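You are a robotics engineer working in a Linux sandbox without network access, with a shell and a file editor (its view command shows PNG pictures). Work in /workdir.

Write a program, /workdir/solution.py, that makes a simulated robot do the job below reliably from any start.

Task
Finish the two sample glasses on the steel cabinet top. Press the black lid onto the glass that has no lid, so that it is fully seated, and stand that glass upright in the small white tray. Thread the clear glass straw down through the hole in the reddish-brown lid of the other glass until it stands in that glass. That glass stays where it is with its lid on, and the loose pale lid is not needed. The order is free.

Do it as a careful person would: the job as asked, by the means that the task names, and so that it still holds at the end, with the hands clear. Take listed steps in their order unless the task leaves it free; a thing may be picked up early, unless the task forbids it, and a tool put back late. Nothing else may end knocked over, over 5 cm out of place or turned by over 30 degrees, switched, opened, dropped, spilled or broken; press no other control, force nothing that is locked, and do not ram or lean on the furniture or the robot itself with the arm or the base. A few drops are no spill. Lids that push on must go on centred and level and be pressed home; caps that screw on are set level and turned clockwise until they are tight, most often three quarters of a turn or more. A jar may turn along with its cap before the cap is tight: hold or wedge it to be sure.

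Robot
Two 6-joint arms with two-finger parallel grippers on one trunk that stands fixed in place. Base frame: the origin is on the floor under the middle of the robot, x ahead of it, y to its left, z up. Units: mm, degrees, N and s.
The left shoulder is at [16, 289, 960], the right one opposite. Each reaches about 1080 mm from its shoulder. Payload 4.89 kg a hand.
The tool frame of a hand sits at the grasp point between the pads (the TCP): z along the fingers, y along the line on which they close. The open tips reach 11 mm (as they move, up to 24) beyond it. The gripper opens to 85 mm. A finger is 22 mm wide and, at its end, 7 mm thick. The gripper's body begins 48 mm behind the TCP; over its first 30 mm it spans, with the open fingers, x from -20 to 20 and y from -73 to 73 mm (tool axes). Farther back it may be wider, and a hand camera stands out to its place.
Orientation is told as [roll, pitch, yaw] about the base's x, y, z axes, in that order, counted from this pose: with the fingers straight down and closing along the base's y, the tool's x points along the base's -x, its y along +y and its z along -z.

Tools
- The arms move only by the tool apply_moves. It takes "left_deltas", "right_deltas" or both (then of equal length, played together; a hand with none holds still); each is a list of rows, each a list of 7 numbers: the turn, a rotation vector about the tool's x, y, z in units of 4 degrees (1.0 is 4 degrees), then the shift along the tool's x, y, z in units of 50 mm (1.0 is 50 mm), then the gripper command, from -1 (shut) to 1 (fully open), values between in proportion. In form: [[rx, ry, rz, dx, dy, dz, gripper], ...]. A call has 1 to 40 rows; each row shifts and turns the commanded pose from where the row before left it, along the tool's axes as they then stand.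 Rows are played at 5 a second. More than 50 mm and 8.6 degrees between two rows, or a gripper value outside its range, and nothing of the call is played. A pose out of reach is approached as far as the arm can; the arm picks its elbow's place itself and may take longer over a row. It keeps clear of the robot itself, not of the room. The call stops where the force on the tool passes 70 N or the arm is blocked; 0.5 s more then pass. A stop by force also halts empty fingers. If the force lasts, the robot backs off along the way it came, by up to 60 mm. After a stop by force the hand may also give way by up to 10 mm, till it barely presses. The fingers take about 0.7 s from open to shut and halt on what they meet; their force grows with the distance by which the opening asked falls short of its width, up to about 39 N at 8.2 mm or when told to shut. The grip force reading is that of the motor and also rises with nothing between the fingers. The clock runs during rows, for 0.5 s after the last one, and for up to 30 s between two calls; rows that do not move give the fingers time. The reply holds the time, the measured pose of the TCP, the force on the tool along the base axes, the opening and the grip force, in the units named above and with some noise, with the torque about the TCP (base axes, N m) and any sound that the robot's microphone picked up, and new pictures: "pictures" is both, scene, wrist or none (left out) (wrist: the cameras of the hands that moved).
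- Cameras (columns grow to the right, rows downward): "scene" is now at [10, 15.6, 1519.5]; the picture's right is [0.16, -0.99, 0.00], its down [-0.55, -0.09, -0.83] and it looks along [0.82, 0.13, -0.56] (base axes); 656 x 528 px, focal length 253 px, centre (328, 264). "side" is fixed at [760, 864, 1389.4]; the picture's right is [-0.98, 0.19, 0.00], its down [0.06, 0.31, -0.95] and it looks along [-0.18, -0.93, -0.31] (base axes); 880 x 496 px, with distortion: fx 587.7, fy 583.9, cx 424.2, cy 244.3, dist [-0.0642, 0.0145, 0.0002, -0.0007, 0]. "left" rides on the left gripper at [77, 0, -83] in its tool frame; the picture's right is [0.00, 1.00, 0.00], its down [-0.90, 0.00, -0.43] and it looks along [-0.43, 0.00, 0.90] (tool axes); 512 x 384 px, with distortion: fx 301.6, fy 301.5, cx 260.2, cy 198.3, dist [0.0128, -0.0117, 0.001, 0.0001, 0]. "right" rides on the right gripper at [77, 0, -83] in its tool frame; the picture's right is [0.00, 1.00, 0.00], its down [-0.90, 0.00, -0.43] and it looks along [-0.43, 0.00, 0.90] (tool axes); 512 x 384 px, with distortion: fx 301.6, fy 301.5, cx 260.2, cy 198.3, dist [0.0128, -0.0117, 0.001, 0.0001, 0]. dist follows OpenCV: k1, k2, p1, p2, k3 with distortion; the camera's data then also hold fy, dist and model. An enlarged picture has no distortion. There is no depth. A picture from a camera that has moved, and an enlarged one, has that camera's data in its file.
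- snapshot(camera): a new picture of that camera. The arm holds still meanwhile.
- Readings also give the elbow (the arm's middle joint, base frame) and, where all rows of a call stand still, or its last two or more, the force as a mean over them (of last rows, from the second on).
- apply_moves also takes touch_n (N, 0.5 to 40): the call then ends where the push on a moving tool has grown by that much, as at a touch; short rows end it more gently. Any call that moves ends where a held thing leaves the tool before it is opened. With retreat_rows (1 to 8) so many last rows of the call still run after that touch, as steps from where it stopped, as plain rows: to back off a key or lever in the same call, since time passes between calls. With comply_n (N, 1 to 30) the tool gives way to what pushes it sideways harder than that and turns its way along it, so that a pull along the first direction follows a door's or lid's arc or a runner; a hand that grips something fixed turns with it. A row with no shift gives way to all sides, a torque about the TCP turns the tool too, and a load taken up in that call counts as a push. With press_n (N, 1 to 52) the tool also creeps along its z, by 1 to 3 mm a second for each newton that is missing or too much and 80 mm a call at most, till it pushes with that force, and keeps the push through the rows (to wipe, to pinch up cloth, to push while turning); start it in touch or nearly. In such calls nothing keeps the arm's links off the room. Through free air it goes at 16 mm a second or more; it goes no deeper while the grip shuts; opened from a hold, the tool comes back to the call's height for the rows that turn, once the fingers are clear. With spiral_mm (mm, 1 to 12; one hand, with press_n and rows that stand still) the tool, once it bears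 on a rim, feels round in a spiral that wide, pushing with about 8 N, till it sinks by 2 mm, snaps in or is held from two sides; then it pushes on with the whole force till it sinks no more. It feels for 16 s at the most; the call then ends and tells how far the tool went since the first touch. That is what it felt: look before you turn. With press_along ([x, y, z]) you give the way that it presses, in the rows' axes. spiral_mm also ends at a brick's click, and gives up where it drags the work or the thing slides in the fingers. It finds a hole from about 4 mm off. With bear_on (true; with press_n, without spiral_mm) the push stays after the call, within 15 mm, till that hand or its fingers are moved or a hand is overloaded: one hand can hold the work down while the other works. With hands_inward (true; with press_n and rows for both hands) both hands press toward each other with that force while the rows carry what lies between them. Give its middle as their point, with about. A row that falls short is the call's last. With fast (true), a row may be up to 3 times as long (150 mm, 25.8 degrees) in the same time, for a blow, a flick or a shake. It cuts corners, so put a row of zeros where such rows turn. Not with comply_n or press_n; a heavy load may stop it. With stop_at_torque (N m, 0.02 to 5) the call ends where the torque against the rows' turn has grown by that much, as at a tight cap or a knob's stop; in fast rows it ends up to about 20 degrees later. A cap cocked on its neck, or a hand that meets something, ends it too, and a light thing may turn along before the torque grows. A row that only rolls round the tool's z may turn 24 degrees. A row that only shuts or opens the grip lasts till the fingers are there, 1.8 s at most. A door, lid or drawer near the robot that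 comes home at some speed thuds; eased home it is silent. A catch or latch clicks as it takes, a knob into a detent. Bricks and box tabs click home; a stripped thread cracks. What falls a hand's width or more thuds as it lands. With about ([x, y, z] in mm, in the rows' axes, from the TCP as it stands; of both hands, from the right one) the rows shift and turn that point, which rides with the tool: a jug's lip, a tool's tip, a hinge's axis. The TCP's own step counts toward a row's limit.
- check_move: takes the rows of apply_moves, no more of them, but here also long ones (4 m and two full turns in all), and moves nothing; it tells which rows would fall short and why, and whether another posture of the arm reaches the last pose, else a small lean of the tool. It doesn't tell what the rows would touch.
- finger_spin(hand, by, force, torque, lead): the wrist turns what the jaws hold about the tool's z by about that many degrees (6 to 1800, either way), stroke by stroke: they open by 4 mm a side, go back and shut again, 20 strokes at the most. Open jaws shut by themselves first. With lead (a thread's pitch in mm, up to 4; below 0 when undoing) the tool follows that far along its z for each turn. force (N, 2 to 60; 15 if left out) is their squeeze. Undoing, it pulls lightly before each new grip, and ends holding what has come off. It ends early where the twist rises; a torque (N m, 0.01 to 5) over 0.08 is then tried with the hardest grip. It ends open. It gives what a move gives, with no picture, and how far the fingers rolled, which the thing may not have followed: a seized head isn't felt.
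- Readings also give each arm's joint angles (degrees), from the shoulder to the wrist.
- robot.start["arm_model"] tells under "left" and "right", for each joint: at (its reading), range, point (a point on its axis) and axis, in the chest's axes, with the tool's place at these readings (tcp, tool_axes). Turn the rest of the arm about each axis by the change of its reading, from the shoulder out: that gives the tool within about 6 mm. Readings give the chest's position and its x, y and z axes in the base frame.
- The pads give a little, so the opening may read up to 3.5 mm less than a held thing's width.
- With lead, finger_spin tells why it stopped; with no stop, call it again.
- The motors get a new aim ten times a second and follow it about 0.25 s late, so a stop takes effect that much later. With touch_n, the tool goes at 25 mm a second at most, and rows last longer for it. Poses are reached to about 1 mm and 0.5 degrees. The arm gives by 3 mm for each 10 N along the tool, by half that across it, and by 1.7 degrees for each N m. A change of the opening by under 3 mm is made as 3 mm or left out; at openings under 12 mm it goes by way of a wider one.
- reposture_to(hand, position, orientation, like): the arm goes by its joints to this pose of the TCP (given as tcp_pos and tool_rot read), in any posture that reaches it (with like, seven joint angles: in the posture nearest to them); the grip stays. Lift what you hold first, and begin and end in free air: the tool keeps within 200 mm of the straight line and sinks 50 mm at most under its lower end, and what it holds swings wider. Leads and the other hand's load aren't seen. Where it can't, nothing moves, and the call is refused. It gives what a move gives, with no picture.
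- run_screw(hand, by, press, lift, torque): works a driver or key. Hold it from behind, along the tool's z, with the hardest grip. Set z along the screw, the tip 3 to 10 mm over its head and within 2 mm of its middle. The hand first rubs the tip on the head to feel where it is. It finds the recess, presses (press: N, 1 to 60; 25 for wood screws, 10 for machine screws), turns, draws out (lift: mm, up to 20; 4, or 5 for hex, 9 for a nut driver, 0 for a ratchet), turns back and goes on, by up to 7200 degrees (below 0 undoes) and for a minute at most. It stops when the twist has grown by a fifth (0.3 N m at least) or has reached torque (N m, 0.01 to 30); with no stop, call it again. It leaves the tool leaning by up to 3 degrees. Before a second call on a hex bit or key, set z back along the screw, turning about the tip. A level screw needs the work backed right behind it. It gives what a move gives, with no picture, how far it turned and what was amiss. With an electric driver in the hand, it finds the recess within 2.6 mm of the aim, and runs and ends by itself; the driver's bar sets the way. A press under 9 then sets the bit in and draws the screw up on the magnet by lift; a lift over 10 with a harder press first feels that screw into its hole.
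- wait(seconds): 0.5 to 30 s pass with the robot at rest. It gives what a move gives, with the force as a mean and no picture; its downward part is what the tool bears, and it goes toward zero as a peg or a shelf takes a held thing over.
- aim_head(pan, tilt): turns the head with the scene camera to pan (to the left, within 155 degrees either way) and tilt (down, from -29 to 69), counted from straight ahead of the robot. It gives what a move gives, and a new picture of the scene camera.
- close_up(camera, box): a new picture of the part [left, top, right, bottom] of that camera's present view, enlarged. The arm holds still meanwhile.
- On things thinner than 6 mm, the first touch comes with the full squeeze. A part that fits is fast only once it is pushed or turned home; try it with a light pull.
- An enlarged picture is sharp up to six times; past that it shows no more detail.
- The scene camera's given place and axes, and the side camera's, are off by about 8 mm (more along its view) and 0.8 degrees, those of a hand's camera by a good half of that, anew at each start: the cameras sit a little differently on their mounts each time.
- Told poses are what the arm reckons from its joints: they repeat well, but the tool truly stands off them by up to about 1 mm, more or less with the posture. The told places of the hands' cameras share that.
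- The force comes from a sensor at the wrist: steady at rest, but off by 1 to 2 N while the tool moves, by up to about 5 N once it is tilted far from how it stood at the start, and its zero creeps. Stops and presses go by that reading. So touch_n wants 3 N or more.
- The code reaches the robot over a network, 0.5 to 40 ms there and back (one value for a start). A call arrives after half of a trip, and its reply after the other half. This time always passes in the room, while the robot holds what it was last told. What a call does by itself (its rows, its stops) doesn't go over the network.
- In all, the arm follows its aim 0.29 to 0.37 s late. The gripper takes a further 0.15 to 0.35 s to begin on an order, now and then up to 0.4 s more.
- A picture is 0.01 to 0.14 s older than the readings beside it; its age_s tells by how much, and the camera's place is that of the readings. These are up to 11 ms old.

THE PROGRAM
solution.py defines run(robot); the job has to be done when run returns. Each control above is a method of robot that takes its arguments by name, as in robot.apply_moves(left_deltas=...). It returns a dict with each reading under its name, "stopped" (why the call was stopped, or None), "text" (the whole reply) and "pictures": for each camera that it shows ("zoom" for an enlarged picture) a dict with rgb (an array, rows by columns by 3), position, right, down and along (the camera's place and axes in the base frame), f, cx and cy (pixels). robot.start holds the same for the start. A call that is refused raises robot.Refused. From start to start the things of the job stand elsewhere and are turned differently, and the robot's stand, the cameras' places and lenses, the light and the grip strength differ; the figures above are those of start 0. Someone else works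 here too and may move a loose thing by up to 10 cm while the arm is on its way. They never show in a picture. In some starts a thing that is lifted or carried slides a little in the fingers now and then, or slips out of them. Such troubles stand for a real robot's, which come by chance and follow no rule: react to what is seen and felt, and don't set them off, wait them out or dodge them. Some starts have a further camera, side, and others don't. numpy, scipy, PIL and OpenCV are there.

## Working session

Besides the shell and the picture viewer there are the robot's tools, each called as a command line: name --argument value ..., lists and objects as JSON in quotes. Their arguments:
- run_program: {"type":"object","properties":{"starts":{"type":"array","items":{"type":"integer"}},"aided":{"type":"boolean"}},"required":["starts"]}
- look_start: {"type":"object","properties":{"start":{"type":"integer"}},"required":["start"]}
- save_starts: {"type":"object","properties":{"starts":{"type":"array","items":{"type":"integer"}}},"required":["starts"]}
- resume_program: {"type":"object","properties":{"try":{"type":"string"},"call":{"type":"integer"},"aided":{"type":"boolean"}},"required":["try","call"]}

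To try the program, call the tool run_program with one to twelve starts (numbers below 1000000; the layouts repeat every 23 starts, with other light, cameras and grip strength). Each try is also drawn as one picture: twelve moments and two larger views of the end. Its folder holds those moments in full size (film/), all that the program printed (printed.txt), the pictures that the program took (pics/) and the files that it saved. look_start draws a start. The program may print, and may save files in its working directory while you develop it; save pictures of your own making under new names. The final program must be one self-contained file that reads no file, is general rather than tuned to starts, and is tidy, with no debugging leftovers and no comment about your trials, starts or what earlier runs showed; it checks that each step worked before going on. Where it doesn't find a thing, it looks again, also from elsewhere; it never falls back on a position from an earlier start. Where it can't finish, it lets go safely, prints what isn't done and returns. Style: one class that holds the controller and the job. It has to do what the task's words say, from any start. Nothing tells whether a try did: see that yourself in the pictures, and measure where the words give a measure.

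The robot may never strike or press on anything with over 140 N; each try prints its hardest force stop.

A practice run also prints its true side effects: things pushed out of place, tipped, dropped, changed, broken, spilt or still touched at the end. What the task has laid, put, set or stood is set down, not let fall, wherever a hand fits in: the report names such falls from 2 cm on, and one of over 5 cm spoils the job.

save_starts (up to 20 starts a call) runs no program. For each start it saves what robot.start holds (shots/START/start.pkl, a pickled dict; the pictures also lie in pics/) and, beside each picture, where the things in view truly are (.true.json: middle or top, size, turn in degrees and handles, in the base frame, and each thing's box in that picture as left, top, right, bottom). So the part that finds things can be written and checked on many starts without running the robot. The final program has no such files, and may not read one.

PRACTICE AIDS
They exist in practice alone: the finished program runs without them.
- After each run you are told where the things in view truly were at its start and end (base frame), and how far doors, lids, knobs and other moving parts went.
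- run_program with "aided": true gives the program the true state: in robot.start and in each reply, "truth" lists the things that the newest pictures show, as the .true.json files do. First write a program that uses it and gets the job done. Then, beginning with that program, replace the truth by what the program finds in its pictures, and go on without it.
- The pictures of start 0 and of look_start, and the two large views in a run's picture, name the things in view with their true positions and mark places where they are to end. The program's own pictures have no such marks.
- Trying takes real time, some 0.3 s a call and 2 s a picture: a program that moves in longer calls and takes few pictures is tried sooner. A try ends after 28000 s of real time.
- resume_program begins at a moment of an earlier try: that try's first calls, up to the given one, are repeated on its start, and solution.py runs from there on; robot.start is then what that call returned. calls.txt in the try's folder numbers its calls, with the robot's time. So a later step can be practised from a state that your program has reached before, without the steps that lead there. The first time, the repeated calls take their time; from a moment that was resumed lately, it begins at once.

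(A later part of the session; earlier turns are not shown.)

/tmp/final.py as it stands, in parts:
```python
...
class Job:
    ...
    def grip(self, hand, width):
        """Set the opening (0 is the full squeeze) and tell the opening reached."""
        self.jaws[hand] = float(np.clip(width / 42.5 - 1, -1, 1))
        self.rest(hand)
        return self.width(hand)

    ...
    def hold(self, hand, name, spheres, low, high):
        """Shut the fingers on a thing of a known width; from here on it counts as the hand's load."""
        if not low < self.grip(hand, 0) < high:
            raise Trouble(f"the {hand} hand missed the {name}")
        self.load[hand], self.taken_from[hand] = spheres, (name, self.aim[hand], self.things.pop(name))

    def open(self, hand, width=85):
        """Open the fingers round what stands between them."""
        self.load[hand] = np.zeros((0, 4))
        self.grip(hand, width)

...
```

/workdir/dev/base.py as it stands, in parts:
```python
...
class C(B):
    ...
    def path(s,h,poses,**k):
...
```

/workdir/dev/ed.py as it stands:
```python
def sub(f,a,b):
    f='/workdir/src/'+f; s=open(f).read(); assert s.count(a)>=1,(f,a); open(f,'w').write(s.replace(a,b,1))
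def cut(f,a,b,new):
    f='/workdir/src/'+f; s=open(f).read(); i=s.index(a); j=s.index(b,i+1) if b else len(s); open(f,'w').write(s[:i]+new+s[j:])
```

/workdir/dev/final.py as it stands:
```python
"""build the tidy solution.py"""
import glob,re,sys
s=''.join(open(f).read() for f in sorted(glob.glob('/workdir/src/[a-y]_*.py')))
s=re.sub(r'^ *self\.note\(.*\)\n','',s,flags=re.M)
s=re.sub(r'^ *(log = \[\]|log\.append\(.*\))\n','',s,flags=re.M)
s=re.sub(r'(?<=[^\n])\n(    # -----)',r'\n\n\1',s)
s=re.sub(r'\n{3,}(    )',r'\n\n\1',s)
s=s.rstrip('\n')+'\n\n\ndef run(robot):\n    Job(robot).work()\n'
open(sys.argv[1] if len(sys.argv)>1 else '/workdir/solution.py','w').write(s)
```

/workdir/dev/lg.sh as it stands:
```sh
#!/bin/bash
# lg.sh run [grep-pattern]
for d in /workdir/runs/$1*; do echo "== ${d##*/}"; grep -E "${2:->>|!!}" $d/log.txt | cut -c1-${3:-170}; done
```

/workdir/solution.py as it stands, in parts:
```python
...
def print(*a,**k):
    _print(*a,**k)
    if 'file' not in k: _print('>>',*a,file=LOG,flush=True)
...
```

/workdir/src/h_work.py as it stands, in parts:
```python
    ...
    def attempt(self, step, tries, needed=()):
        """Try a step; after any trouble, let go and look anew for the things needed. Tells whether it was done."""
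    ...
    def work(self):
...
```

run_program --starts '[85,95,96,97,98,99,100,101,102,103,104,105]'

```text
start 85: the program ran to its end; ended at 648 s after 356 calls; force stops 0; side effects: none; picture: runs/124_start85/film.png
truly, at the start (base frame, mm): drinking glass middle [575.0, 190.0, 985.0], turned 117.0 degrees; white weighing tray top [824.0, 209.0, 913.0], turned -38.0 degrees; glass straw middle [682.0, -187.0, 915.0], turned 73.0 degrees; dark-lidded drinking glass middle [731.0, 98.0, 985.0], turned 151.0 degrees; black plastic lid middle [460.0, 35.0, 927.0], turned -45.0 degrees; dark bamboo lid middle [731.0, 98.0, 1058.0], turned 151.0 degrees
truly, at the end (base frame, mm): drinking glass middle [826.0, 208.0, 989.0], turned 113.0 degrees; white weighing tray top [824.0, 209.0, 913.0], turned -38.0 degrees; glass straw middle [731.0, 98.0, 1015.0], turned -135.0 degrees; dark-lidded drinking glass middle [730.0, 97.0, 985.0], turned 151.0 degrees
truly, parts that move: top supply cabinet drawer slides from 0 (shut) to 475 (open) mm: 0 at the start, 0 to 0 on the way, 0 at the end; second supply cabinet drawer slides from 0 (shut) to 475 (open) mm: 0 at the start, 0 to 0 on the way, 0 at the end
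thread_straw: the straw slipped out of the right hand
thread_straw: the straw slipped out of the right hand
thread_straw: the straw slipped out of the right hand
Done.

start 95: the program ran to its end; ended at 517 s after 287 calls; force stops 0; side effects: none; picture: runs/124_start95/film.png
truly, at the start (base frame, mm): drinking glass middle [771.0, -35.0, 985.0], turned 148.0 degrees; white weighing tray top [843.0, 120.0, 913.0], turned -43.0 degrees; glass straw middle [530.0, -171.0, 915.0], turned 154.0 degrees; dark-lidded drinking glass middle [839.0, -140.0, 985.0], turned -15.0 degrees; black plastic lid middle [460.0, -35.0, 927.0], turned -45.0 degrees; dark bamboo lid middle [839.0, -140.0, 1058.0], turned -15.0 degrees
truly, at the end (base frame, mm): drinking glass middle [844.0, 119.0, 989.0], turned -171.0 degrees; white weighing tray top [843.0, 120.0, 913.0], turned -43.0 degrees; glass straw middle [838.0, -140.0, 1015.0], turned -139.0 degrees; dark-lidded drinking glass middle [838.0, -140.0, 985.0], turned -15.0 degrees
truly, parts that move: top supply cabinet drawer slides from 0 (shut) to 475 (open) mm: 0 at the start, 0 to 0 on the way, 0 at the end; second supply cabinet drawer slides from 0 (shut) to 475 (open) mm: 0 at the start, 0 to 0 on the way, 0 at the end
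Done.

start 96: the program ran to its end; ended at 508 s after 280 calls; force stops 0; side effects: none; picture: runs/124_start96/film.png
truly, at the start (base frame, mm): drinking glass middle [510.0, 127.0, 985.0], turned -137.0 degrees; white weighing tray top [824.0, 235.0, 913.0], turned 56.0 degrees; glass straw middle [549.0, -92.0, 915.0], turned -113.0 degrees; dark-lidded drinking glass middle [858.0, -15.0, 985.0], turned 16.0 degrees; black plastic lid middle [460.0, -35.0, 927.0], turned -45.0 degrees
truly, at the end (base frame, mm): drinking glass middle [824.0, 232.0, 989.0], turned 159.0 degrees; white weighing tray top [824.0, 235.0, 913.0], turned 56.0 degrees; glass straw middle [857.0, -15.0, 1015.0], turned -30.0 degrees; dark-lidded drinking glass middle [858.0, -15.0, 985.0], turned 16.0 degrees
truly, parts that move: top supply cabinet drawer slides from 0 (shut) to 475 (open) mm: 0 at the start, 0 to 0 on the way, 0 at the end; second supply cabinet drawer slides from 0 (shut) to 475 (open) mm: 0 at the start, 0 to 0 on the way, 0 at the end
Done.

start 97: the program ran to its end; ended at 509 s after 291 calls; force stops 0; side effects: none; picture: runs/124_start97/film.png
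truly, at the start (base frame, mm): drinking glass middle [612.0, 239.0, 985.0], turned 145.0 degrees; white weighing tray top [773.0, 302.0, 913.0], turned -65.0 degrees; glass straw middle [677.0, -170.0, 915.0], turned 167.0 degrees; dark-lidded drinking glass middle [847.0, 145.0, 985.0], turned -132.0 degrees; black plastic lid middle [460.0, 36.0, 927.0], turned -45.0 degrees; dark bamboo lid middle [847.0, 145.0, 1058.0], turned -132.0 degrees; weighing tray middle [773.0, 302.0, 917.0], turned -65.0 degrees
truly, at the end (base frame, mm): drinking glass middle [772.0, 300.0, 989.0], turned 122.0 degrees; white weighing tray top [773.0, 302.0, 913.0], turned -65.0 degrees; glass straw middle [846.0, 145.0, 1015.0], turned -151.0 degrees; dark-lidded drinking glass middle [845.0, 144.0, 985.0], turned -132.0 degrees
truly, parts that move: top supply cabinet drawer slides from 0 (shut) to 475 (open) mm: 0 at the start, 0 to 0 on the way, 0 at the end; second supply cabinet drawer slides from 0 (shut) to 475 (open) mm: 0 at the start, 0 to 0 on the way, 0 at the end
Done.

start 98: the program ran to its end; ended at 665 s after 365 calls; force stops 0; side effects: none; picture: runs/124_start98/film.png
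truly, at the start (base frame, mm): drinking glass middle [572.0, -67.0, 985.0], turned -12.0 degrees; white weighing tray top [905.0, 221.0, 913.0], turned -100.0 degrees; glass straw middle [653.0, -173.0, 915.0], turned -127.0 degrees; dark-lidded drinking glass middle [773.0, 104.0, 985.0], turned 108.0 degrees; black plastic lid middle [460.0, 35.0, 927.0], turned -45.0 degrees; dark bamboo lid middle [773.0, 104.0, 1058.0], turned 108.0 degrees
truly, at the end (base frame, mm): drinking glass middle [907.0, 220.0, 989.0], turned -66.0 degrees; white weighing tray top [905.0, 221.0, 913.0], turned -101.0 degrees; glass straw middle [773.0, 105.0, 1015.0], turned -123.0 degrees; dark-lidded drinking glass middle [773.0, 104.0, 985.0], turned 108.0 degrees
truly, parts that move: top supply cabinet drawer slides from 0 (shut) to 475 (open) mm: 0 at the start, 0 to 0 on the way, 0 at the end; second supply cabinet drawer slides from 0 (shut) to 475 (open) mm: 0 at the start, 0 to 0 on the way, 0 at the end
thread_straw: the straw slipped out of the left hand
Done.

start 99: the program ran to its end; ended at 530 s after 310 calls; force stops 0; side effects: none; picture: runs/124_start99/film.png
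truly, at the start (base frame, mm): drinking glass middle [526.0, 180.0, 985.0], turned -4.0 degrees; white weighing tray top [875.0, 46.0, 913.0], turned -80.0 degrees; glass straw middle [627.0, -196.0, 915.0], turned -131.0 degrees; dark-lidded drinking glass middle [661.0, -271.0, 985.0], turned 105.0 degrees; dark bamboo lid middle [661.0, -271.0, 1058.0], turned 105.0 degrees; black plastic lid middle [460.0, -35.0, 927.0], turned -45.0 degrees
truly, at the end (base frame, mm): drinking glass middle [875.0, 43.0, 989.0], turned -56.0 degrees; white weighing tray top [875.0, 46.0, 913.0], turned -80.0 degrees; glass straw middle [661.0, -272.0, 1015.0], turned -144.0 degrees; dark-lidded drinking glass middle [660.0, -272.0, 985.0], turned 105.0 degrees; dark bamboo lid middle [660.0, -272.0, 1058.0], turned 105.0 degrees
truly, parts that move: top supply cabinet drawer slides from 0 (shut) to 475 (open) mm: 0 at the start, 0 to 0 on the way, 0 at the end; second supply cabinet drawer slides from 0 (shut) to 475 (open) mm: 0 at the start, 0 to 0 on the way, 0 at the end
Done.

start 100: the program ran to its end; ended at 486 s after 284 calls; force stops 0; side effects: none; picture: runs/124_start100/film.png
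truly, at the start (base frame, mm): drinking glass middle [447.0, 127.0, 985.0], turned 84.0 degrees; white weighing tray top [595.0, 222.0, 913.0], turned 132.0 degrees; glass straw middle [682.0, -226.0, 915.0], turned -3.0 degrees; dark-lidded drinking glass middle [600.0, 50.0, 985.0], turned 148.0 degrees; dark bamboo lid middle [600.0, 50.0, 1058.0], turned 148.0 degrees; black plastic lid middle [460.0, -35.0, 927.0], turned -45.0 degrees
truly, at the end (base frame, mm): drinking glass middle [597.0, 221.0, 989.0], turned 66.0 degrees; white weighing tray top [595.0, 222.0, 913.0], turned 132.0 degrees; glass straw middle [600.0, 49.0, 1015.0], turned 102.0 degrees; dark-lidded drinking glass middle [600.0, 49.0, 985.0], turned 148.0 degrees; black plastic lid middle [597.0, 221.0, 1071.0], turned 127.0 degrees
truly, parts that move: top supply cabinet drawer slides from 0 (shut) to 475 (open) mm: 0 at the start, 0 to 0 on the way, 0 at the end; second supply cabinet drawer slides from 0 (shut) to 475 (open) mm: 0 at the start, 0 to 0 on the way, 0 at the end
Done.

start 101: the program ran to its end; ended at 484 s after 287 calls; force stops 0; side effects: none; picture: runs/124_start101/film.png
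truly, at the start (base frame, mm): drinking glass middle [586.0, 234.0, 985.0], turned 48.0 degrees; white weighing tray top [709.0, 304.0, 913.0], turned 20.0 degrees; glass straw middle [645.0, -246.0, 915.0], turned -40.0 degrees; dark-lidded drinking glass middle [734.0, -27.0, 985.0], turned -11.0 degrees; black plastic lid middle [460.0, -35.0, 927.0], turned -45.0 degrees; weighing tray middle [709.0, 304.0, 917.0], turned 20.0 degrees; dark bamboo lid middle [734.0, -27.0, 1058.0], turned -11.0 degrees
truly, at the end (base frame, mm): drinking glass middle [711.0, 304.0, 989.0], turned -9.0 degrees; white weighing tray top [708.0, 304.0, 913.0], turned 20.0 degrees; glass straw middle [735.0, -25.0, 1015.0], turned 46.0 degrees; dark-lidded drinking glass middle [734.0, -26.0, 985.0], turned -11.0 degrees
truly, parts that move: top supply cabinet drawer slides from 0 (shut) to 475 (open) mm: 0 at the start, 0 to 0 on the way, 0 at the end; second supply cabinet drawer slides from 0 (shut) to 475 (open) mm: 0 at the start, 0 to 0 on the way, 0 at the end
Done.

start 102: the program ran to its end; ended at 529 s after 311 calls; force stops 0; side effects: none; picture: runs/124_start102/film.png
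truly, at the start (base frame, mm): drinking glass middle [605.0, 116.0, 985.0], turned 3.0 degrees; white weighing tray top [824.0, 161.0, 913.0], turned -80.0 degrees; glass straw middle [562.0, -104.0, 915.0], turned -126.0 degrees; dark-lidded drinking glass middle [774.0, -152.0, 985.0], turned -39.0 degrees; black plastic lid middle [424.0, 0.0, 927.0], turned -45.0 degrees
truly, at the end (base frame, mm): drinking glass middle [825.0, 160.0, 989.0], turned 9.0 degrees; white weighing tray top [824.0, 161.0, 913.0], turned -80.0 degrees; glass straw middle [776.0, -153.0, 1015.0], turned 108.0 degrees; dark-lidded drinking glass middle [775.0, -152.0, 985.0], turned -39.0 degrees
truly, parts that move: top supply cabinet drawer slides from 0 (shut) to 475 (open) mm: 0 at the start, 0 to 0 on the way, 0 at the end; second supply cabinet drawer slides from 0 (shut) to 475 (open) mm: 0 at the start, 0 to 0 on the way, 0 at the end
Done.

start 103: the program ran to its end; ended at 517 s after 280 calls; force stops 0; side effects: none; picture: runs/124_start103/film.png
truly, at the start (base frame, mm): drinking glass middle [769.0, 38.0, 985.0], turned -31.0 degrees; white weighing tray top [675.0, 269.0, 913.0], turned 30.0 degrees; glass straw middle [696.0, -144.0, 915.0], turned -145.0 degrees; dark-lidded drinking glass middle [802.0, -163.0, 985.0], turned 119.0 degrees; black plastic lid middle [460.0, -35.0, 927.0], turned -45.0 degrees; dark bamboo lid middle [802.0, -163.0, 1058.0], turned 119.0 degrees; weighing tray middle [675.0, 269.0, 917.0], turned 30.0 degrees
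truly, at the end (base frame, mm): drinking glass middle [676.0, 269.0, 989.0], turned -89.0 degrees; white weighing tray top [675.0, 269.0, 913.0], turned 30.0 degrees; glass straw middle [801.0, -162.0, 1015.0], turned 147.0 degrees; dark-lidded drinking glass middle [801.0, -163.0, 985.0], turned 119.0 degrees; black plastic lid middle [676.0, 269.0, 1070.0], turned 128.0 degrees
truly, parts that move: top supply cabinet drawer slides from 0 (shut) to 475 (open) mm: 0 at the start, 0 to 0 on the way, 0 at the end; second supply cabinet drawer slides from 0 (shut) to 475 (open) mm: 0 at the start, 0 to 0 on the way, 0 at the end
Done.

start 104: the program ran to its end; ended at 545 s after 287 calls; force stops 0; side effects: none; picture: runs/124_start104/film.png
truly, at the start (base frame, mm): drinking glass middle [516.0, 202.0, 985.0], turned 132.0 degrees; white weighing tray top [690.0, 161.0, 913.0], turned 55.0 degrees; glass straw middle [591.0, -198.0, 915.0], turned 126.0 degrees; dark-lidded drinking glass middle [795.0, -36.0, 985.0], turned -139.0 degrees; black plastic lid middle [495.0, 0.0, 927.0], turned -45.0 degrees
truly, at the end (base frame, mm): drinking glass middle [690.0, 162.0, 989.0], turned 93.0 degrees; white weighing tray top [690.0, 161.0, 913.0], turned 55.0 degrees; glass straw middle [798.0, -35.0, 1015.0], turned -95.0 degrees; dark-lidded drinking glass middle [797.0, -36.0, 985.0], turned -139.0 degrees
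truly, parts that move: top supply cabinet drawer slides from 0 (shut) to 475 (open) mm: 0 at the start, 0 to 0 on the way, 0 at the end; second supply cabinet drawer slides from 0 (shut) to 475 (open) mm: 0 at the start, 0 to 0 on the way, 0 at the end
Done.

start 105: the program ran to its end; ended at 505 s after 301 calls; force stops 0; side effects: none; picture: runs/124_start105/film.png
truly, at the start (base frame, mm): drinking glass middle [541.0, -101.0, 985.0], turned 117.0 degrees; white weighing tray top [615.0, 323.0, 913.0], turned -42.0 degrees; glass straw middle [769.0, -77.0, 915.0], turned -109.0 degrees; dark-lidded drinking glass middle [756.0, 168.0, 985.0], turned -17.0 degrees; dark bamboo lid middle [756.0, 168.0, 1058.0], turned -17.0 degrees; black plastic lid middle [460.0, -35.0, 927.0], turned -45.0 degrees; weighing tray middle [615.0, 323.0, 917.0], turned -42.0 degrees
truly, at the end (base frame, mm): drinking glass middle [617.0, 322.0, 989.0], turned 170.0 degrees; white weighing tray top [615.0, 323.0, 913.0], turned -42.0 degrees; glass straw middle [757.0, 169.0, 1015.0], turned -71.0 degrees; dark-lidded drinking glass middle [758.0, 169.0, 985.0], turned -17.0 degrees; black plastic lid middle [616.0, 322.0, 1070.0], turned 153.0 degrees
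truly, parts that move: top supply cabinet drawer slides from 0 (shut) to 475 (open) mm: 0 at the start, 0 to 0 on the way, 0 at the end; second supply cabinet drawer slides from 0 (shut) to 475 (open) mm: 0 at the start, 0 to 0 on the way, 0 at the end
Done.
```

```bash
cd /workdir && dev/lg.sh 124 'pressed|sunk|in tray|short|>>|bump|!!' 150 | cut -c1-170 | head -130
```

```text
== 124_start100
149 271s sunk 4.1
161 288s !! heard: snap
193 334s pressed [1.45 1.55 1.25 1.45] True
229 395s in tray [0.98 1.54] 3.7
267 451s bump [ 0.73  0.45 -0.34]
279 476s short -0.44
>> Done.
== 124_start101
145 269s sunk 4.3
162 292s !! heard: snap
189 330s pressed [0.37 0.27 0.47 0.37] True
225 392s in tray [2.57 0.93] 3.8
282 475s short -0.79
>> Done.
== 124_start102
155 297s sunk 4.41
172 321s !! heard: snap
199 359s pressed [0.22 0.42 0.42 0.32] True
239 424s in tray [0.27 1.34] 3.8
305 519s short -0.55
>> Done.
== 124_start103
145 290s sunk 4.21
156 306s !! heard: snap
189 355s pressed [-1.44 -1.34 -1.24 -1.44] True
225 418s in tray [0.52 0.35] 3.5
275 508s short -0.34
>> Done.
== 124_start104
150 309s sunk 3.7
167 336s !! heard: snap
194 376s pressed [0.43 0.43 0.73 0.53] True
230 440s in tray [0.03 0.27] 3.9
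282 536s short 1.14
>> Done.
== 124_start105
157 288s sunk 4.1
169 304s !! heard: snap
201 348s pressed [0.48 0.58 0.58 0.58] True
237 408s in tray [1.95 1.64] 4.0
283 471s bump [ 0.13  0.15 -0.42]
296 496s short -0.1
>> Done.
== 124_start85
153 285s sunk 4.2
165 303s !! heard: snap
199 354s pressed [0.88 0.48 0.88 0.48] True
235 420s in tray [1.91 1.21] 3.8
254 459s !! stopped in row 5 (right hand): the held thing left the tool; the commanded pose is now the measured one
>> thread_straw: the straw slipped out of the right hand
277 506s !! stopped in row 5 (right hand): the held thing left the tool; the commanded pose is now the measured one
>> thread_straw: the straw slipped out of the right hand
298 549s !! stopped in row 5 (right hand): the held thing left the tool; the commanded pose is now the measured one
>> thread_straw: the straw slipped out of the right hand
351 640s short -0.09
>> Done.
== 124_start95
141 280s sunk 3.81
153 299s !! heard: snap
185 346s pressed [-1.18 -1.68 -1.28 -1.58] True
221 411s in tray [0.74 0.75] 3.9
282 508s short 0.12
>> Done.
== 124_start96
145 281s sunk 3.2
162 307s !! heard: snap
189 347s pressed [-1.04 -1.04 -0.94 -0.84] True
225 412s in tray [0.62 1.35] 3.7
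275 500s short -0.45
>> Done.
== 124_start97
147 278s sunk 3.6
159 296s !! heard: snap
193 345s pressed [0.21 0.01 0.21 0.11] True
229 404s in tray [0.29 1.55] 3.8
286 500s short -0.53
>> Done.
== 124_start98
163 314s sunk 4.1
175 333s !! heard: snap
209 383s pressed [1.09 0.59 1.09 0.79] True
245 449s in tray [0.95 0.88] 3.5
271 511s !! stopped in row 1 (left hand): the held thing left the tool; the commanded pose is now the measured one
>> thread_straw: the straw slipped out of the left hand
330 613s bump [0.25 0.58 0.12]
340 623s bump [-0.22  0.61 -0.  ]
346 628s bump [ 0.16 -1.69  0.24]
360 656s short -0.5
>> Done.
== 124_start99
153 290s sunk 2.8
171 316s !! heard: snap
197 354s pressed [-2.18 -2.08 -2.18 -2.18] True
233 421s in tray [1.96 0.77] 4.1
287 490s bump [0.06 1.23 0.1 ]
305 521s short -0.4
>> Done.
```

View /workdir/runs/124_start99/film.png

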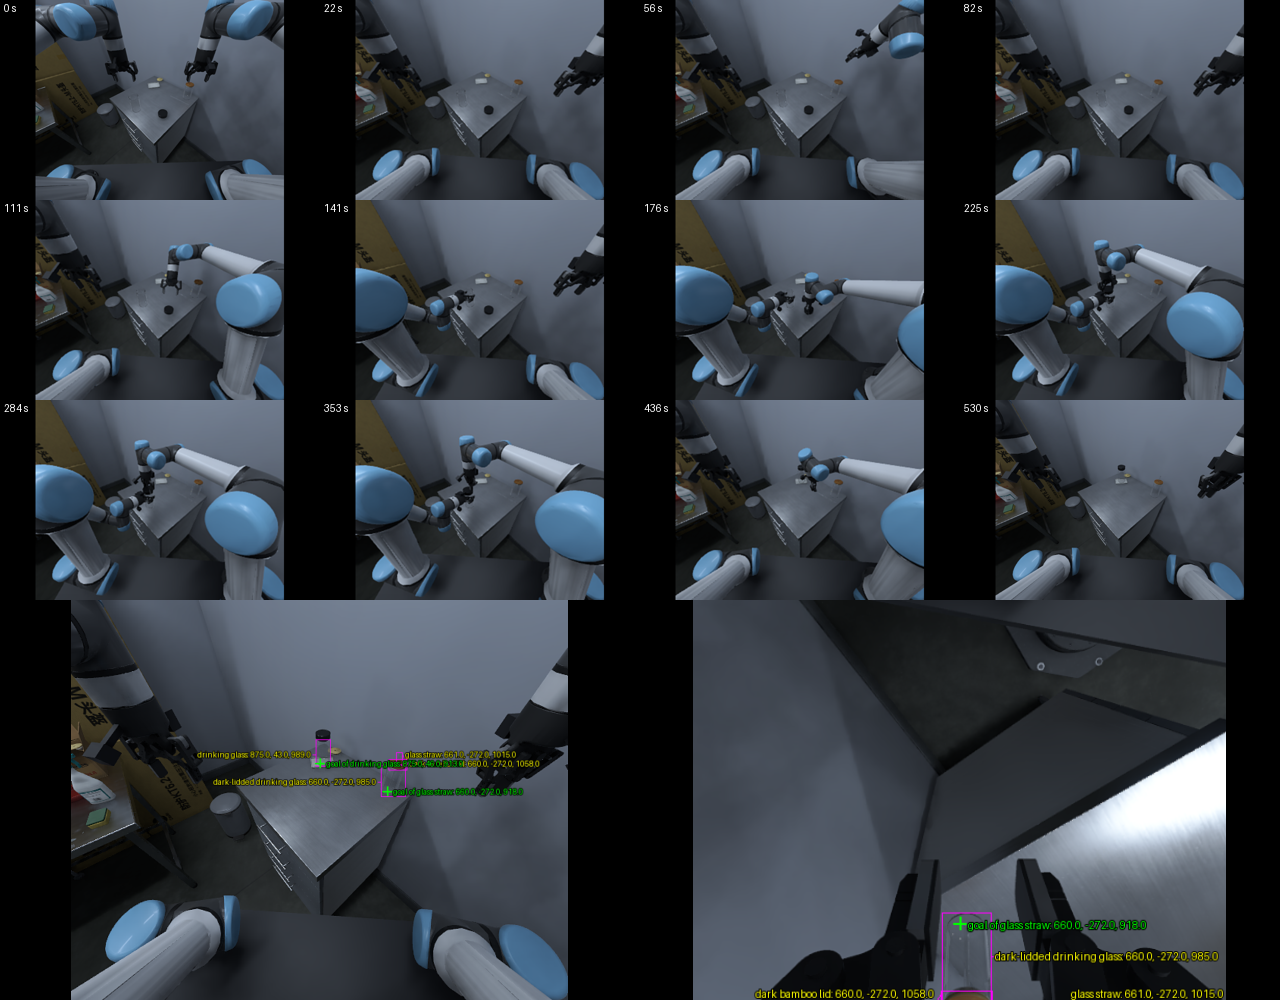

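```bash
cd /workdir && python dev/final.py && grep -nE 'note|log\b|open\(|truth|print' solution.py; sed -n '108,118p;290,298p;430,438p;520,527p;822,830p' solution.py; sed -n '/def take_straw/,/def free_straw/p;/def twist_cap/,/def press(/p;/def sink_straw/,$p' solution.py
```

```text
411:    def open(self, hand, width=85):
556:        return np.log(rgb.mean(-1) + 8)
760:                    streak += np.clip(np.log((energy + level) / (beside + level)), 0, cap) - 0.25 * shown
1063:        self.open("left")
1266:        self.open("right")
1454:            self.open(hand, 30)
1479:        self.open(hand, 30)
1492:        self.open(hand, 30 if name == "straw" else 85)
1500:                    self.open(hand, self.width(hand) + 22)
1520:                print(f"{step.__name__}: {trouble}")
1527:                print(f"clearing up: {trouble}")
1533:            return print("Not done: the things on the cabinet were not found.")
1541:        print("Not done: " + "; ".join(undone) + "." if undone else "Done.")
        self.things, self.ruled_out = {}, []
        self.top, self.corners = TABLE, None
        self.surveyed = self.snapped = self.capped = False
        self.read_arm_model(robot.start)
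        self.read_cameras(robot.start)

    # ------------------------------------------------------------------ kinematics

    def read_arm_model(self, start):
        """Link sizes of the right arm; the left one is its mirror image."""
        model = start["arm_model"]["right"]
                refusals += 1
                if refusals > 12:
                    break
        raise NoWay(f"the {hand} hand finds no free way to {np.round(goal[0])}")

    # ------------------------------------------------------------------ motion

    def call(self, name, **arguments):
        reply = getattr(self.robot, name)(**arguments)
                best, choice = merit, poses
        if choice is None:
            raise NoWay(f"the {hand} hand finds no room to work")
        return choice

    # ------------------------------------------------------------------ cameras

    def read_cameras(self, start):
        """Lenses of all cameras, and where the hand cameras are said to sit in their tool frames."""
        picture = self.call("aim_head", pan=pan, tilt=tilt)["pictures"]["scene"]
        frame = np.column_stack([picture[key] for key in ("right", "down", "along")])
        self.mount["scene"] = (np.array(picture["position"]), frame)

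    # ------------------------------------------------------------------ pictures

    def eye(self, picture, trim=None):
        """Where the camera of a picture truly stood, and its axes."""
            return np.concatenate([trim / [8, 8, 12, 0.8, 0.8, 0.8], *out])

        self.trim["scene"] = optimize.least_squares(misses, self.trim["scene"], loss="soft_l1").x

    # ------------------------------------------------------------------ finding things

    def spot(self, name, pictures, near, reach, doubt=1.0):
        """Where pictures show a thing within reach of a point, or None; with less doubt a fainter sign will do."""
        picture = pictures[-1]
    def twist_cap(self, rim, yaw):
        """Set the cap on slightly tilted and work its plug in with a light, steady twist; tells how far it sank."""
        hand, centre = "right", rim.copy()

        def go(height, yaw, tilt, aside=1.0, **options):
            axes = attitude(yaw) @ turn([1, 0, 0], tilt)
            plug = centre + height * UP + aside * heading(yaw + 90)
            return self.line(hand, plug - axes @ PLUG, axes, about=PLUG, **options)

        def level():
            place, axes = self.pose(hand)
            return (place + axes @ PLUG)[2] - rim[2]

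        go(30, yaw, 1.2, -2.5)
        for step in (1.5, 0.5):
            go(level() + 3, yaw, 1.2, -2.5)
            if not go(-8, yaw, 1.2, -2.5, step=step, touch_n=3):
                raise Trouble("the cap did not meet the glass")
        met = level()
        height = met - 1.5
        go(height, yaw, 1.2, -2.5)
        go(height, yaw, 1.2, step=0.5)
        for stroke in range(20):
            force = np.array(self.state[hand + "_wrist_force"])
            centre[:2] += 0.15 * (force + 3 * heading(yaw + 90))[:2]
            height += 0.27 * (force[2] - 4)
            yaw -= 7.5
            go(height, yaw, max(0.5, 1.2 - stroke / 19), degrees=0.4)
            if stroke >= 13 and level() < met - 2.0:
                break
        go(height, yaw + 4, 0, degrees=1)
        for _ in range(12):
            centre[:2] += 0.15 * np.array(self.state[hand + "_wrist_force"][:2])
            height -= 3
            if go(height, yaw + 4, 0, step=1.5) or self.state[hand + "_wrist_force"][2] > 18:
                break
        sunk = met - level()
        go(level() - 1, yaw + 4, 0)
        return sunk

    def press(self, spot, force):
    def take_straw(self, hand, grip):
        """Pinch the straw and lift it; tells the pinched point and the far tip in tool axes."""
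        place, axes, pinch = self.straw_grip(grip)
        dip = FINGER_WIDTH * np.sin(np.radians(abs(grip.cant)))
        self.park(other_than(hand))
        self.grip(hand, 30)
        self.travel(hand, place + 60 * UP, axes)
        self.way_out[hand] = 50 * UP
        self.line(hand, place + 12 * UP, step=12)
        for _ in range(2):
            if self.line(hand, place - 5 * UP, step=1, touch_n=4):
                self.shift(hand, (1.5 - dip / 2) * UP)
            if self.pose(hand)[0][2] < place[2] + dip / 2 + 4.5:
                break
        else:
            raise Trouble("the fingers came down on the straw")
        along = heading(self.things["straw"][2] + grip.end) @ axes
        spheres = np.array([[*(pinch + (s - grip.inset) * along), 5] for s in np.linspace(5, STRAW_LENGTH - 5, 11)])
        self.hold(hand, "straw", spheres, 5, 10)
        self.withdraw(hand)
        return pinch, pinch + (STRAW_LENGTH - grip.inset) * along

    def free_straw(self):
    def sink_straw(self, hand, tip, down):
        """Let the started straw down along itself till it is felt to stand on the glass's floor."""
        def way_left():
            place, axes = self.pose(hand)
            return (place + axes @ tip)[2] - self.top - GLASS_FLOOR

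        start = self.pose(hand)[0]
        self.park(other_than(hand))
        try:
            touched = (self.shift(hand, (way_left() - 10) * down, step=4, touch_n=5)
                       or self.shift(hand, 22 * down, step=1, touch_n=4))
        except Slip:
            # The lid guides a straw that slips now, so feel for its top where it should have come to stand.
            self.open(hand, 30)
            if self.shift(hand, way_left() * down, step=5, touch_n=5) or not 5 < self.grip(hand, 6) < 10:
                raise
            return
        if not touched or way_left() > 15:
            self.way_out[hand] = start - self.pose(hand)[0] - 45 * down
            raise Trouble("the straw does not reach the glass's floor")
        self.shift(hand, UP)

    def thread_straw(self):
        """Thread the straw down through the hole in the reddish lid till it stands in that glass."""
        self.locate("jar")
        self.locate("straw")
        plan = self.plan_straw()
        if plan is None:
            self.free_straw()
            raise Trouble("there was no room to take the straw by an end")
        hand, grip, upright = plan
        pinch, tip = self.take_straw(hand, grip)
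        hole = at_height(self.things["jar"], self.top + LID_TOP)
        self.travel(hand, hole + 20 * UP - upright @ tip, upright)
        self.way_out[hand] = 50 * UP
        tip = self.start_straw(hand, tip, hole)
        self.sink_straw(hand, tip, self.pose(hand)[1] @ unit(tip - pinch))
        self.way_out[hand] = -50 * upright[:, 2] + 10 * UP
        self.open(hand, 30)
        self.withdraw(hand)
        self.things["standing straw"] = hole

    # ------------------------------------------------------------------ the job

    def put_back(self, hand):
        """Lay the held cap or straw down where it was taken from."""
        name, (place, axes), spot = self.taken_from[hand]
        self.park(other_than(hand))
        self.travel(hand, place + 40 * UP, axes, level=name == "cap", ignore=("table",))
        self.lower(hand, 44)
        self.things[name], self.way_out[hand] = spot, 60 * UP
        self.open(hand, 30 if name == "straw" else 85)
        self.withdraw(hand)

    def clear_hands(self):
        """Set down whatever is held and take both hands away."""
        for hand in HANDS[::-1]:
            if not len(self.load[hand]):
                if hand in self.way_out and self.jaws[hand] == -1 and self.width(hand) > 4:
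                    self.open(hand, self.width(hand) + 22)
            elif self.taken_from[hand][0] == "glass":
                if hand not in self.way_out:
                    self.stand_glass()
                self.leave_glass()
            self.withdraw(hand)
        for hand in HANDS:
            if len(self.load[hand]):
                self.put_back(hand)
        for hand in HANDS[::-1]:
            self.park(hand)

    def attempt(self, step, tries, needed=()):
        """Try a step; after any trouble, let go and look anew for the things needed. Tells whether it was done."""
        self.variety = 0.0
        for _ in range(tries):
            try:
                step()
                return True
            except Exception as trouble:
                print(f"{step.__name__}: {trouble}")
                self.variety += 2.5 * isinstance(trouble, (NoWay, Lost))
            try:
                self.clear_hands()
                if needed:
                    self.scan(needed, self.overview())
            except Exception as trouble:
                print(f"clearing up: {trouble}")
        return False

    def work(self):
        undone = []
        if not self.attempt(self.survey, 3):
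            return print("Not done: the things on the cabinet were not found.")
        if not self.attempt(self.cap_glass, 5, ["jar", "glass"]):
            undone.append("the black lid is not seated")
        if not self.attempt(self.stand_in_tray, 4, ["jar", "tray"]):
            undone.append("the glass does not stand in the tray")
        if not self.attempt(self.thread_straw, 8, ["jar", "straw"]):
            undone.append("the straw is not threaded")
        self.attempt(self.clear_hands, 2)
        print("Not done: " + "; ".join(undone) + "." if undone else "Done.")


def run(robot):
    Job(robot).work()
```

```bash
cd /workdir && python - <<'EOF'
import sys,glob,re; sys.path.insert(0,'dev')
from ed import *
sub('g_straw.py','self.grip(hand, 6)','self.grip(hand, 0)')
for f in glob.glob('src/*.py'):
    s=open(f).read(); open(f,'w').write(s.replace('self.open(','self.release(').replace('def open(','def release('))
cut('h_work.py','    def work(self):',None,'''    def work(self):
        """Do the job, and print how far it got."""
        found = self.attempt(self.survey, 3)
        seated = found and self.attempt(self.cap_glass, 5, ["jar", "glass"])
        in_tray = seated and self.attempt(self.stand_in_tray, 4, ["jar", "tray"])
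        threaded = found and self.attempt(self.thread_straw, 8, ["jar", "straw"])
        clear = self.attempt(self.clear_hands, 2)
        checks = {"the black lid is not seated": seated, "the glass does not stand in the tray": in_tray,
                  "the straw is not threaded": threaded, "the hands are not clear": clear}
        undone = [text for text, done in checks.items() if not done]
        print("Not done: " + "; ".join(undone) + "." if undone else "Done.")
''')
EOF
python dev/final.py && awk 'length>120' solution.py; python -c "import ast;ast.parse(open('/workdir/solution.py').read())"; md5sum solution.py; timeout 500 python dev/fake.py 'range(2)' | tail -5
```

```text
97c1eae5a53a8a8e5d3d8e28220d4662  solution.py
0 21s rows 1733 cap_glass: K.concentric() missing 1 required positional argument: 'z' | Not done: the black lid is not seated; the glass does not stand in the tray.
1 23s rows 1617 cap_glass: K.concentric() missing 1 required positional argument: 'z' | Not done: the black lid is not seated; the glass does not stand in the tray.
```

run_program --starts '[106,107,108,109,110,111,112,113,114,115,116,117]'

```text
start 106: the program ran to its end; ended at 538 s after 312 calls; force stops 0; side effects: none; picture: runs/125_start106/film.png
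truly, at the start (base frame, mm): drinking glass middle [626.0, 81.0, 985.0], turned -45.0 degrees; white weighing tray top [696.0, 206.0, 913.0], turned -5.0 degrees; glass straw middle [534.0, 56.0, 915.0], turned 149.0 degrees; dark-lidded drinking glass middle [824.0, 103.0, 985.0], turned -29.0 degrees; black plastic lid middle [424.0, 0.0, 927.0], turned -45.0 degrees
truly, at the end (base frame, mm): drinking glass middle [699.0, 207.0, 989.0], turned -42.0 degrees; white weighing tray top [696.0, 206.0, 913.0], turned -5.0 degrees; glass straw middle [824.0, 103.0, 1015.0], turned 27.0 degrees; dark-lidded drinking glass middle [823.0, 103.0, 985.0], turned -29.0 degrees
truly, parts that move: top supply cabinet drawer slides from 0 (shut) to 475 (open) mm: 0 at the start, 0 to 0 on the way, 0 at the end; second supply cabinet drawer slides from 0 (shut) to 475 (open) mm: 0 at the start, 0 to 0 on the way, 0 at the end
Done.

start 107: the program ran to its end; ended at 515 s after 296 calls; force stops 0; side effects: none; picture: runs/125_start107/film.png
truly, at the start (base frame, mm): drinking glass middle [816.0, 167.0, 985.0], turned -52.0 degrees; white weighing tray top [667.0, 246.0, 913.0], turned -64.0 degrees; glass straw middle [605.0, -73.0, 915.0], turned -43.0 degrees; dark-lidded drinking glass middle [770.0, -181.0, 985.0], turned -1.0 degrees; black plastic lid middle [460.0, -35.0, 927.0], turned -45.0 degrees; weighing tray middle [667.0, 246.0, 917.0], turned -64.0 degrees; dark bamboo lid middle [770.0, -181.0, 1058.0], turned -1.0 degrees
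truly, at the end (base frame, mm): drinking glass middle [669.0, 246.0, 989.0], turned -108.0 degrees; white weighing tray top [667.0, 246.0, 913.0], turned -64.0 degrees; glass straw middle [770.0, -182.0, 1015.0], turned 170.0 degrees; dark-lidded drinking glass middle [770.0, -181.0, 985.0], turned -1.0 degrees; black plastic lid middle [668.0, 246.0, 1071.0], turned -48.0 degrees
truly, parts that move: top supply cabinet drawer slides from 0 (shut) to 475 (open) mm: 0 at the start, 0 to 0 on the way, 0 at the end; second supply cabinet drawer slides from 0 (shut) to 475 (open) mm: 0 at the start, 0 to 0 on the way, 0 at the end
Done.

start 108: the program ran to its end; ended at 502 s after 295 calls; force stops 0; side effects: none; picture: runs/125_start108/film.png
truly, at the start (base frame, mm): drinking glass middle [575.0, 190.0, 985.0], turned 117.0 degrees; white weighing tray top [824.0, 209.0, 913.0], turned -38.0 degrees; glass straw middle [682.0, -187.0, 915.0], turned 73.0 degrees; dark-lidded drinking glass middle [731.0, 98.0, 985.0], turned 151.0 degrees; black plastic lid middle [460.0, 35.0, 927.0], turned -45.0 degrees; dark bamboo lid middle [731.0, 98.0, 1058.0], turned 151.0 degrees
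truly, at the end (base frame, mm): drinking glass middle [826.0, 209.0, 989.0], turned 112.0 degrees; white weighing tray top [824.0, 209.0, 913.0], turned -38.0 degrees; glass straw middle [730.0, 98.0, 1015.0], turned 20.0 degrees; dark-lidded drinking glass middle [731.0, 98.0, 985.0], turned 151.0 degrees
truly, parts that move: top supply cabinet drawer slides from 0 (shut) to 475 (open) mm: 0 at the start, 0 to 0 on the way, 0 at the end; second supply cabinet drawer slides from 0 (shut) to 475 (open) mm: 0 at the start, 0 to 0 on the way, 0 at the end
Done.

start 109: the program ran to its end; ended at 497 s after 302 calls; force stops 0; side effects: none; picture: runs/125_start109/film.png
truly, at the start (base frame, mm): drinking glass middle [635.0, -14.0, 985.0], turned 103.0 degrees; white weighing tray top [580.0, 174.0, 913.0], turned -111.0 degrees; glass straw middle [540.0, -236.0, 915.0], turned -51.0 degrees; dark-lidded drinking glass middle [861.0, 11.0, 985.0], turned -157.0 degrees; black plastic lid middle [495.0, -71.0, 927.0], turned -45.0 degrees; weighing tray middle [580.0, 174.0, 917.0], turned -111.0 degrees
truly, at the end (base frame, mm): drinking glass middle [581.0, 173.0, 989.0], turned 67.0 degrees; white weighing tray top [580.0, 174.0, 913.0], turned -111.0 degrees; glass straw middle [860.0, 11.0, 1015.0], turned -8.0 degrees; dark-lidded drinking glass middle [861.0, 11.0, 985.0], turned -157.0 degrees; black plastic lid middle [580.0, 173.0, 1071.0], turned -62.0 degrees
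truly, parts that move: top supply cabinet drawer slides from 0 (shut) to 475 (open) mm: 0 at the start, 0 to 0 on the way, 0 at the end; second supply cabinet drawer slides from 0 (shut) to 475 (open) mm: 0 at the start, 0 to 0 on the way, 0 at the end
Done.

start 110: the program ran to its end; ended at 545 s after 325 calls; force stops 0; side effects: none; picture: runs/125_start110/film.png
truly, at the start (base frame, mm): drinking glass middle [339.0, 8.0, 985.0], turned -115.0 degrees; white weighing tray top [793.0, 247.0, 913.0], turned 84.0 degrees; glass straw middle [559.0, -189.0, 915.0], turned -29.0 degrees; dark-lidded drinking glass middle [747.0, -135.0, 985.0], turned 172.0 degrees; black plastic lid middle [460.0, -35.0, 927.0], turned -45.0 degrees; dark bamboo lid middle [747.0, -135.0, 1058.0], turned 172.0 degrees
truly, at the end (base frame, mm): drinking glass middle [796.0, 246.0, 989.0], turned -144.0 degrees; white weighing tray top [793.0, 247.0, 913.0], turned 84.0 degrees; glass straw middle [746.0, -136.0, 1015.0], turned -137.0 degrees; dark-lidded drinking glass middle [747.0, -135.0, 985.0], turned 172.0 degrees
truly, parts that move: top supply cabinet drawer slides from 0 (shut) to 475 (open) mm: 0 at the start, 0 to 0 on the way, 0 at the end; second supply cabinet drawer slides from 0 (shut) to 475 (open) mm: 0 at the start, 0 to 0 on the way, 0 at the end
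thread_straw: the right hand missed the straw
Done.

start 111: the program ran to its end; ended at 501 s after 302 calls; force stops 0; side effects: none; picture: runs/125_start111/film.png
truly, at the start (base frame, mm): drinking glass middle [571.0, 93.0, 985.0], turned 119.0 degrees; white weighing tray top [912.0, 157.0, 913.0], turned -85.0 degrees; glass straw middle [637.0, -218.0, 915.0], turned -140.0 degrees; dark-lidded drinking glass middle [737.0, -89.0, 985.0], turned 4.0 degrees; black plastic lid middle [460.0, -35.0, 927.0], turned -45.0 degrees; dark bamboo lid middle [737.0, -89.0, 1058.0], turned 4.0 degrees
truly, at the end (base frame, mm): drinking glass middle [914.0, 154.0, 989.0], turned 92.0 degrees; white weighing tray top [912.0, 157.0, 913.0], turned -85.0 degrees; glass straw middle [738.0, -89.0, 1015.0], turned 36.0 degrees; dark-lidded drinking glass middle [738.0, -89.0, 985.0], turned 4.0 degrees
truly, parts that move: top supply cabinet drawer slides from 0 (shut) to 475 (open) mm: 0 at the start, 0 to 0 on the way, 0 at the end; second supply cabinet drawer slides from 0 (shut) to 475 (open) mm: 0 at the start, 0 to 0 on the way, 0 at the end
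Done.

start 112: the program ran to its end; ended at 554 s after 328 calls; force stops 0; side effects: none; picture: runs/125_start112/film.png
truly, at the start (base frame, mm): drinking glass middle [718.0, -87.0, 985.0], turned -121.0 degrees; white weighing tray top [800.0, 150.0, 913.0], turned -4.0 degrees; glass straw middle [535.0, -220.0, 915.0], turned 148.0 degrees; dark-lidded drinking glass middle [785.0, -152.0, 985.0], turned -46.0 degrees; black plastic lid middle [424.0, 0.0, 927.0], turned -45.0 degrees; dark bamboo lid middle [785.0, -152.0, 1058.0], turned -46.0 degrees
truly, at the end (base frame, mm): drinking glass middle [801.0, 149.0, 989.0], turned -167.0 degrees; white weighing tray top [800.0, 150.0, 913.0], turned -4.0 degrees; glass straw middle [784.0, -153.0, 1015.0], turned 98.0 degrees; dark-lidded drinking glass middle [784.0, -152.0, 985.0], turned -46.0 degrees
truly, parts that move: top supply cabinet drawer slides from 0 (shut) to 475 (open) mm: 0 at the start, 0 to 0 on the way, 0 at the end; second supply cabinet drawer slides from 0 (shut) to 475 (open) mm: 0 at the start, 0 to 0 on the way, 0 at the end
Done.

start 113: the program ran to its end; ended at 755 s after 424 calls; force stops 0; side effects: none; picture: runs/125_start113/film.png
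truly, at the start (base frame, mm): drinking glass middle [753.0, -173.0, 985.0], turned 50.0 degrees; white weighing tray top [636.0, 116.0, 913.0], turned -124.0 degrees; glass straw middle [564.0, -220.0, 915.0], turned 163.0 degrees; dark-lidded drinking glass middle [786.0, -31.0, 985.0], turned 165.0 degrees; black plastic lid middle [495.0, -71.0, 927.0], turned -45.0 degrees; weighing tray middle [636.0, 116.0, 917.0], turned -124.0 degrees
truly, at the end (base frame, mm): drinking glass middle [636.0, 115.0, 989.0], turned 25.0 degrees; white weighing tray top [636.0, 116.0, 913.0], turned -124.0 degrees; glass straw middle [785.0, -31.0, 1015.0], turned 58.0 degrees; dark-lidded drinking glass middle [785.0, -32.0, 985.0], turned 165.0 degrees; black plastic lid middle [636.0, 115.0, 1070.0], turned 101.0 degrees
truly, parts that move: top supply cabinet drawer slides from 0 (shut) to 475 (open) mm: 0 at the start, 0 to 0 on the way, 0 at the end; second supply cabinet drawer slides from 0 (shut) to 475 (open) mm: 0 at the start, 0 to 0 on the way, 0 at the end
cap_glass: the cap does not start into the glass
Done.

start 114: the program ran to its end; ended at 540 s after 299 calls; force stops 0; side effects: none; picture: runs/125_start114/film.png
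truly, at the start (base frame, mm): drinking glass middle [669.0, 269.0, 985.0], turned 41.0 degrees; white weighing tray top [824.0, 115.0, 913.0], turned 84.0 degrees; glass straw middle [612.0, -54.0, 915.0], turned 143.0 degrees; dark-lidded drinking glass middle [657.0, -240.0, 985.0], turned 86.0 degrees; black plastic lid middle [424.0, 0.0, 927.0], turned -45.0 degrees; dark bamboo lid middle [657.0, -240.0, 1058.0], turned 86.0 degrees
truly, at the end (base frame, mm): drinking glass middle [825.0, 113.0, 989.0], turned -30.0 degrees; white weighing tray top [824.0, 115.0, 913.0], turned 84.0 degrees; glass straw middle [658.0, -241.0, 1015.0], turned -22.0 degrees; dark-lidded drinking glass middle [657.0, -240.0, 985.0], turned 86.0 degrees; dark bamboo lid middle [657.0, -240.0, 1058.0], turned 86.0 degrees
truly, parts that move: top supply cabinet drawer slides from 0 (shut) to 475 (open) mm: 0 at the start, 0 to 0 on the way, 0 at the end; second supply cabinet drawer slides from 0 (shut) to 475 (open) mm: 0 at the start, 0 to 0 on the way, 0 at the end
Done.

start 115: the program ran to its end; ended at 571 s after 314 calls; force stops 0; side effects: none; picture: runs/125_start115/film.png
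truly, at the start (base frame, mm): drinking glass middle [620.0, 218.0, 985.0], turned 93.0 degrees; white weighing tray top [831.0, 170.0, 913.0], turned -104.0 degrees; glass straw middle [578.0, -61.0, 915.0], turned 103.0 degrees; dark-lidded drinking glass middle [711.0, -165.0, 985.0], turned -178.0 degrees; black plastic lid middle [460.0, 35.0, 927.0], turned -45.0 degrees; dark bamboo lid middle [711.0, -165.0, 1058.0], turned -178.0 degrees
truly, at the end (base frame, mm): drinking glass middle [832.0, 170.0, 989.0], turned 46.0 degrees; white weighing tray top [831.0, 170.0, 913.0], turned -104.0 degrees; glass straw middle [711.0, -164.0, 1015.0], turned -10.0 degrees; dark-lidded drinking glass middle [711.0, -165.0, 985.0], turned -178.0 degrees
truly, parts that move: top supply cabinet drawer slides from 0 (shut) to 475 (open) mm: 0 at the start, 0 to 0 on the way, 0 at the end; second supply cabinet drawer slides from 0 (shut) to 475 (open) mm: 0 at the start, 0 to 0 on the way, 0 at the end
thread_straw: the left hand missed the straw
Done.

start 116: the program ran to its end; ended at 579 s after 349 calls; force stops 0; side effects: none; picture: runs/125_start116/film.png
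truly, at the start (base frame, mm): drinking glass middle [501.0, 147.0, 985.0], turned 151.0 degrees; white weighing tray top [655.0, -12.0, 913.0], turned 43.0 degrees; glass straw middle [595.0, -148.0, 915.0], turned 164.0 degrees; dark-lidded drinking glass middle [821.0, -176.0, 985.0], turned -171.0 degrees; black plastic lid middle [495.0, 0.0, 927.0], turned -45.0 degrees; dark bamboo lid middle [821.0, -176.0, 1058.0], turned -171.0 degrees
truly, at the end (base frame, mm): drinking glass middle [657.0, -12.0, 989.0], turned 118.0 degrees; white weighing tray top [655.0, -12.0, 913.0], turned 43.0 degrees; glass straw middle [821.0, -176.0, 1015.0], turned 0.0 degrees; dark-lidded drinking glass middle [821.0, -176.0, 985.0], turned -171.0 degrees
truly, parts that move: top supply cabinet drawer slides from 0 (shut) to 475 (open) mm: 0 at the start, 0 to 0 on the way, 0 at the end; second supply cabinet drawer slides from 0 (shut) to 475 (open) mm: 0 at the start, 0 to 0 on the way, 0 at the end
thread_straw: the right hand missed the straw
Done.

start 117: the program ran to its end; ended at 513 s after 302 calls; force stops 0; side effects: none; picture: runs/125_start117/film.png
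truly, at the start (base frame, mm): drinking glass middle [619.0, 246.0, 985.0], turned -163.0 degrees; white weighing tray top [831.0, 127.0, 913.0], turned -123.0 degrees; glass straw middle [729.0, -266.0, 915.0], turned 62.0 degrees; dark-lidded drinking glass middle [697.0, -137.0, 985.0], turned 101.0 degrees; dark bamboo lid middle [697.0, -137.0, 1058.0], turned 101.0 degrees; black plastic lid middle [530.0, -35.0, 927.0], turned -45.0 degrees
truly, at the end (base frame, mm): drinking glass middle [833.0, 127.0, 989.0], turned -171.0 degrees; white weighing tray top [831.0, 127.0, 913.0], turned -123.0 degrees; glass straw middle [698.0, -134.0, 1015.0], turned 67.0 degrees; dark-lidded drinking glass middle [698.0, -136.0, 985.0], turned 101.0 degrees
truly, parts that move: top supply cabinet drawer slides from 0 (shut) to 475 (open) mm: 0 at the start, 0 to 0 on the way, 0 at the end; second supply cabinet drawer slides from 0 (shut) to 475 (open) mm: 0 at the start, 0 to 0 on the way, 0 at the end
Done.
```

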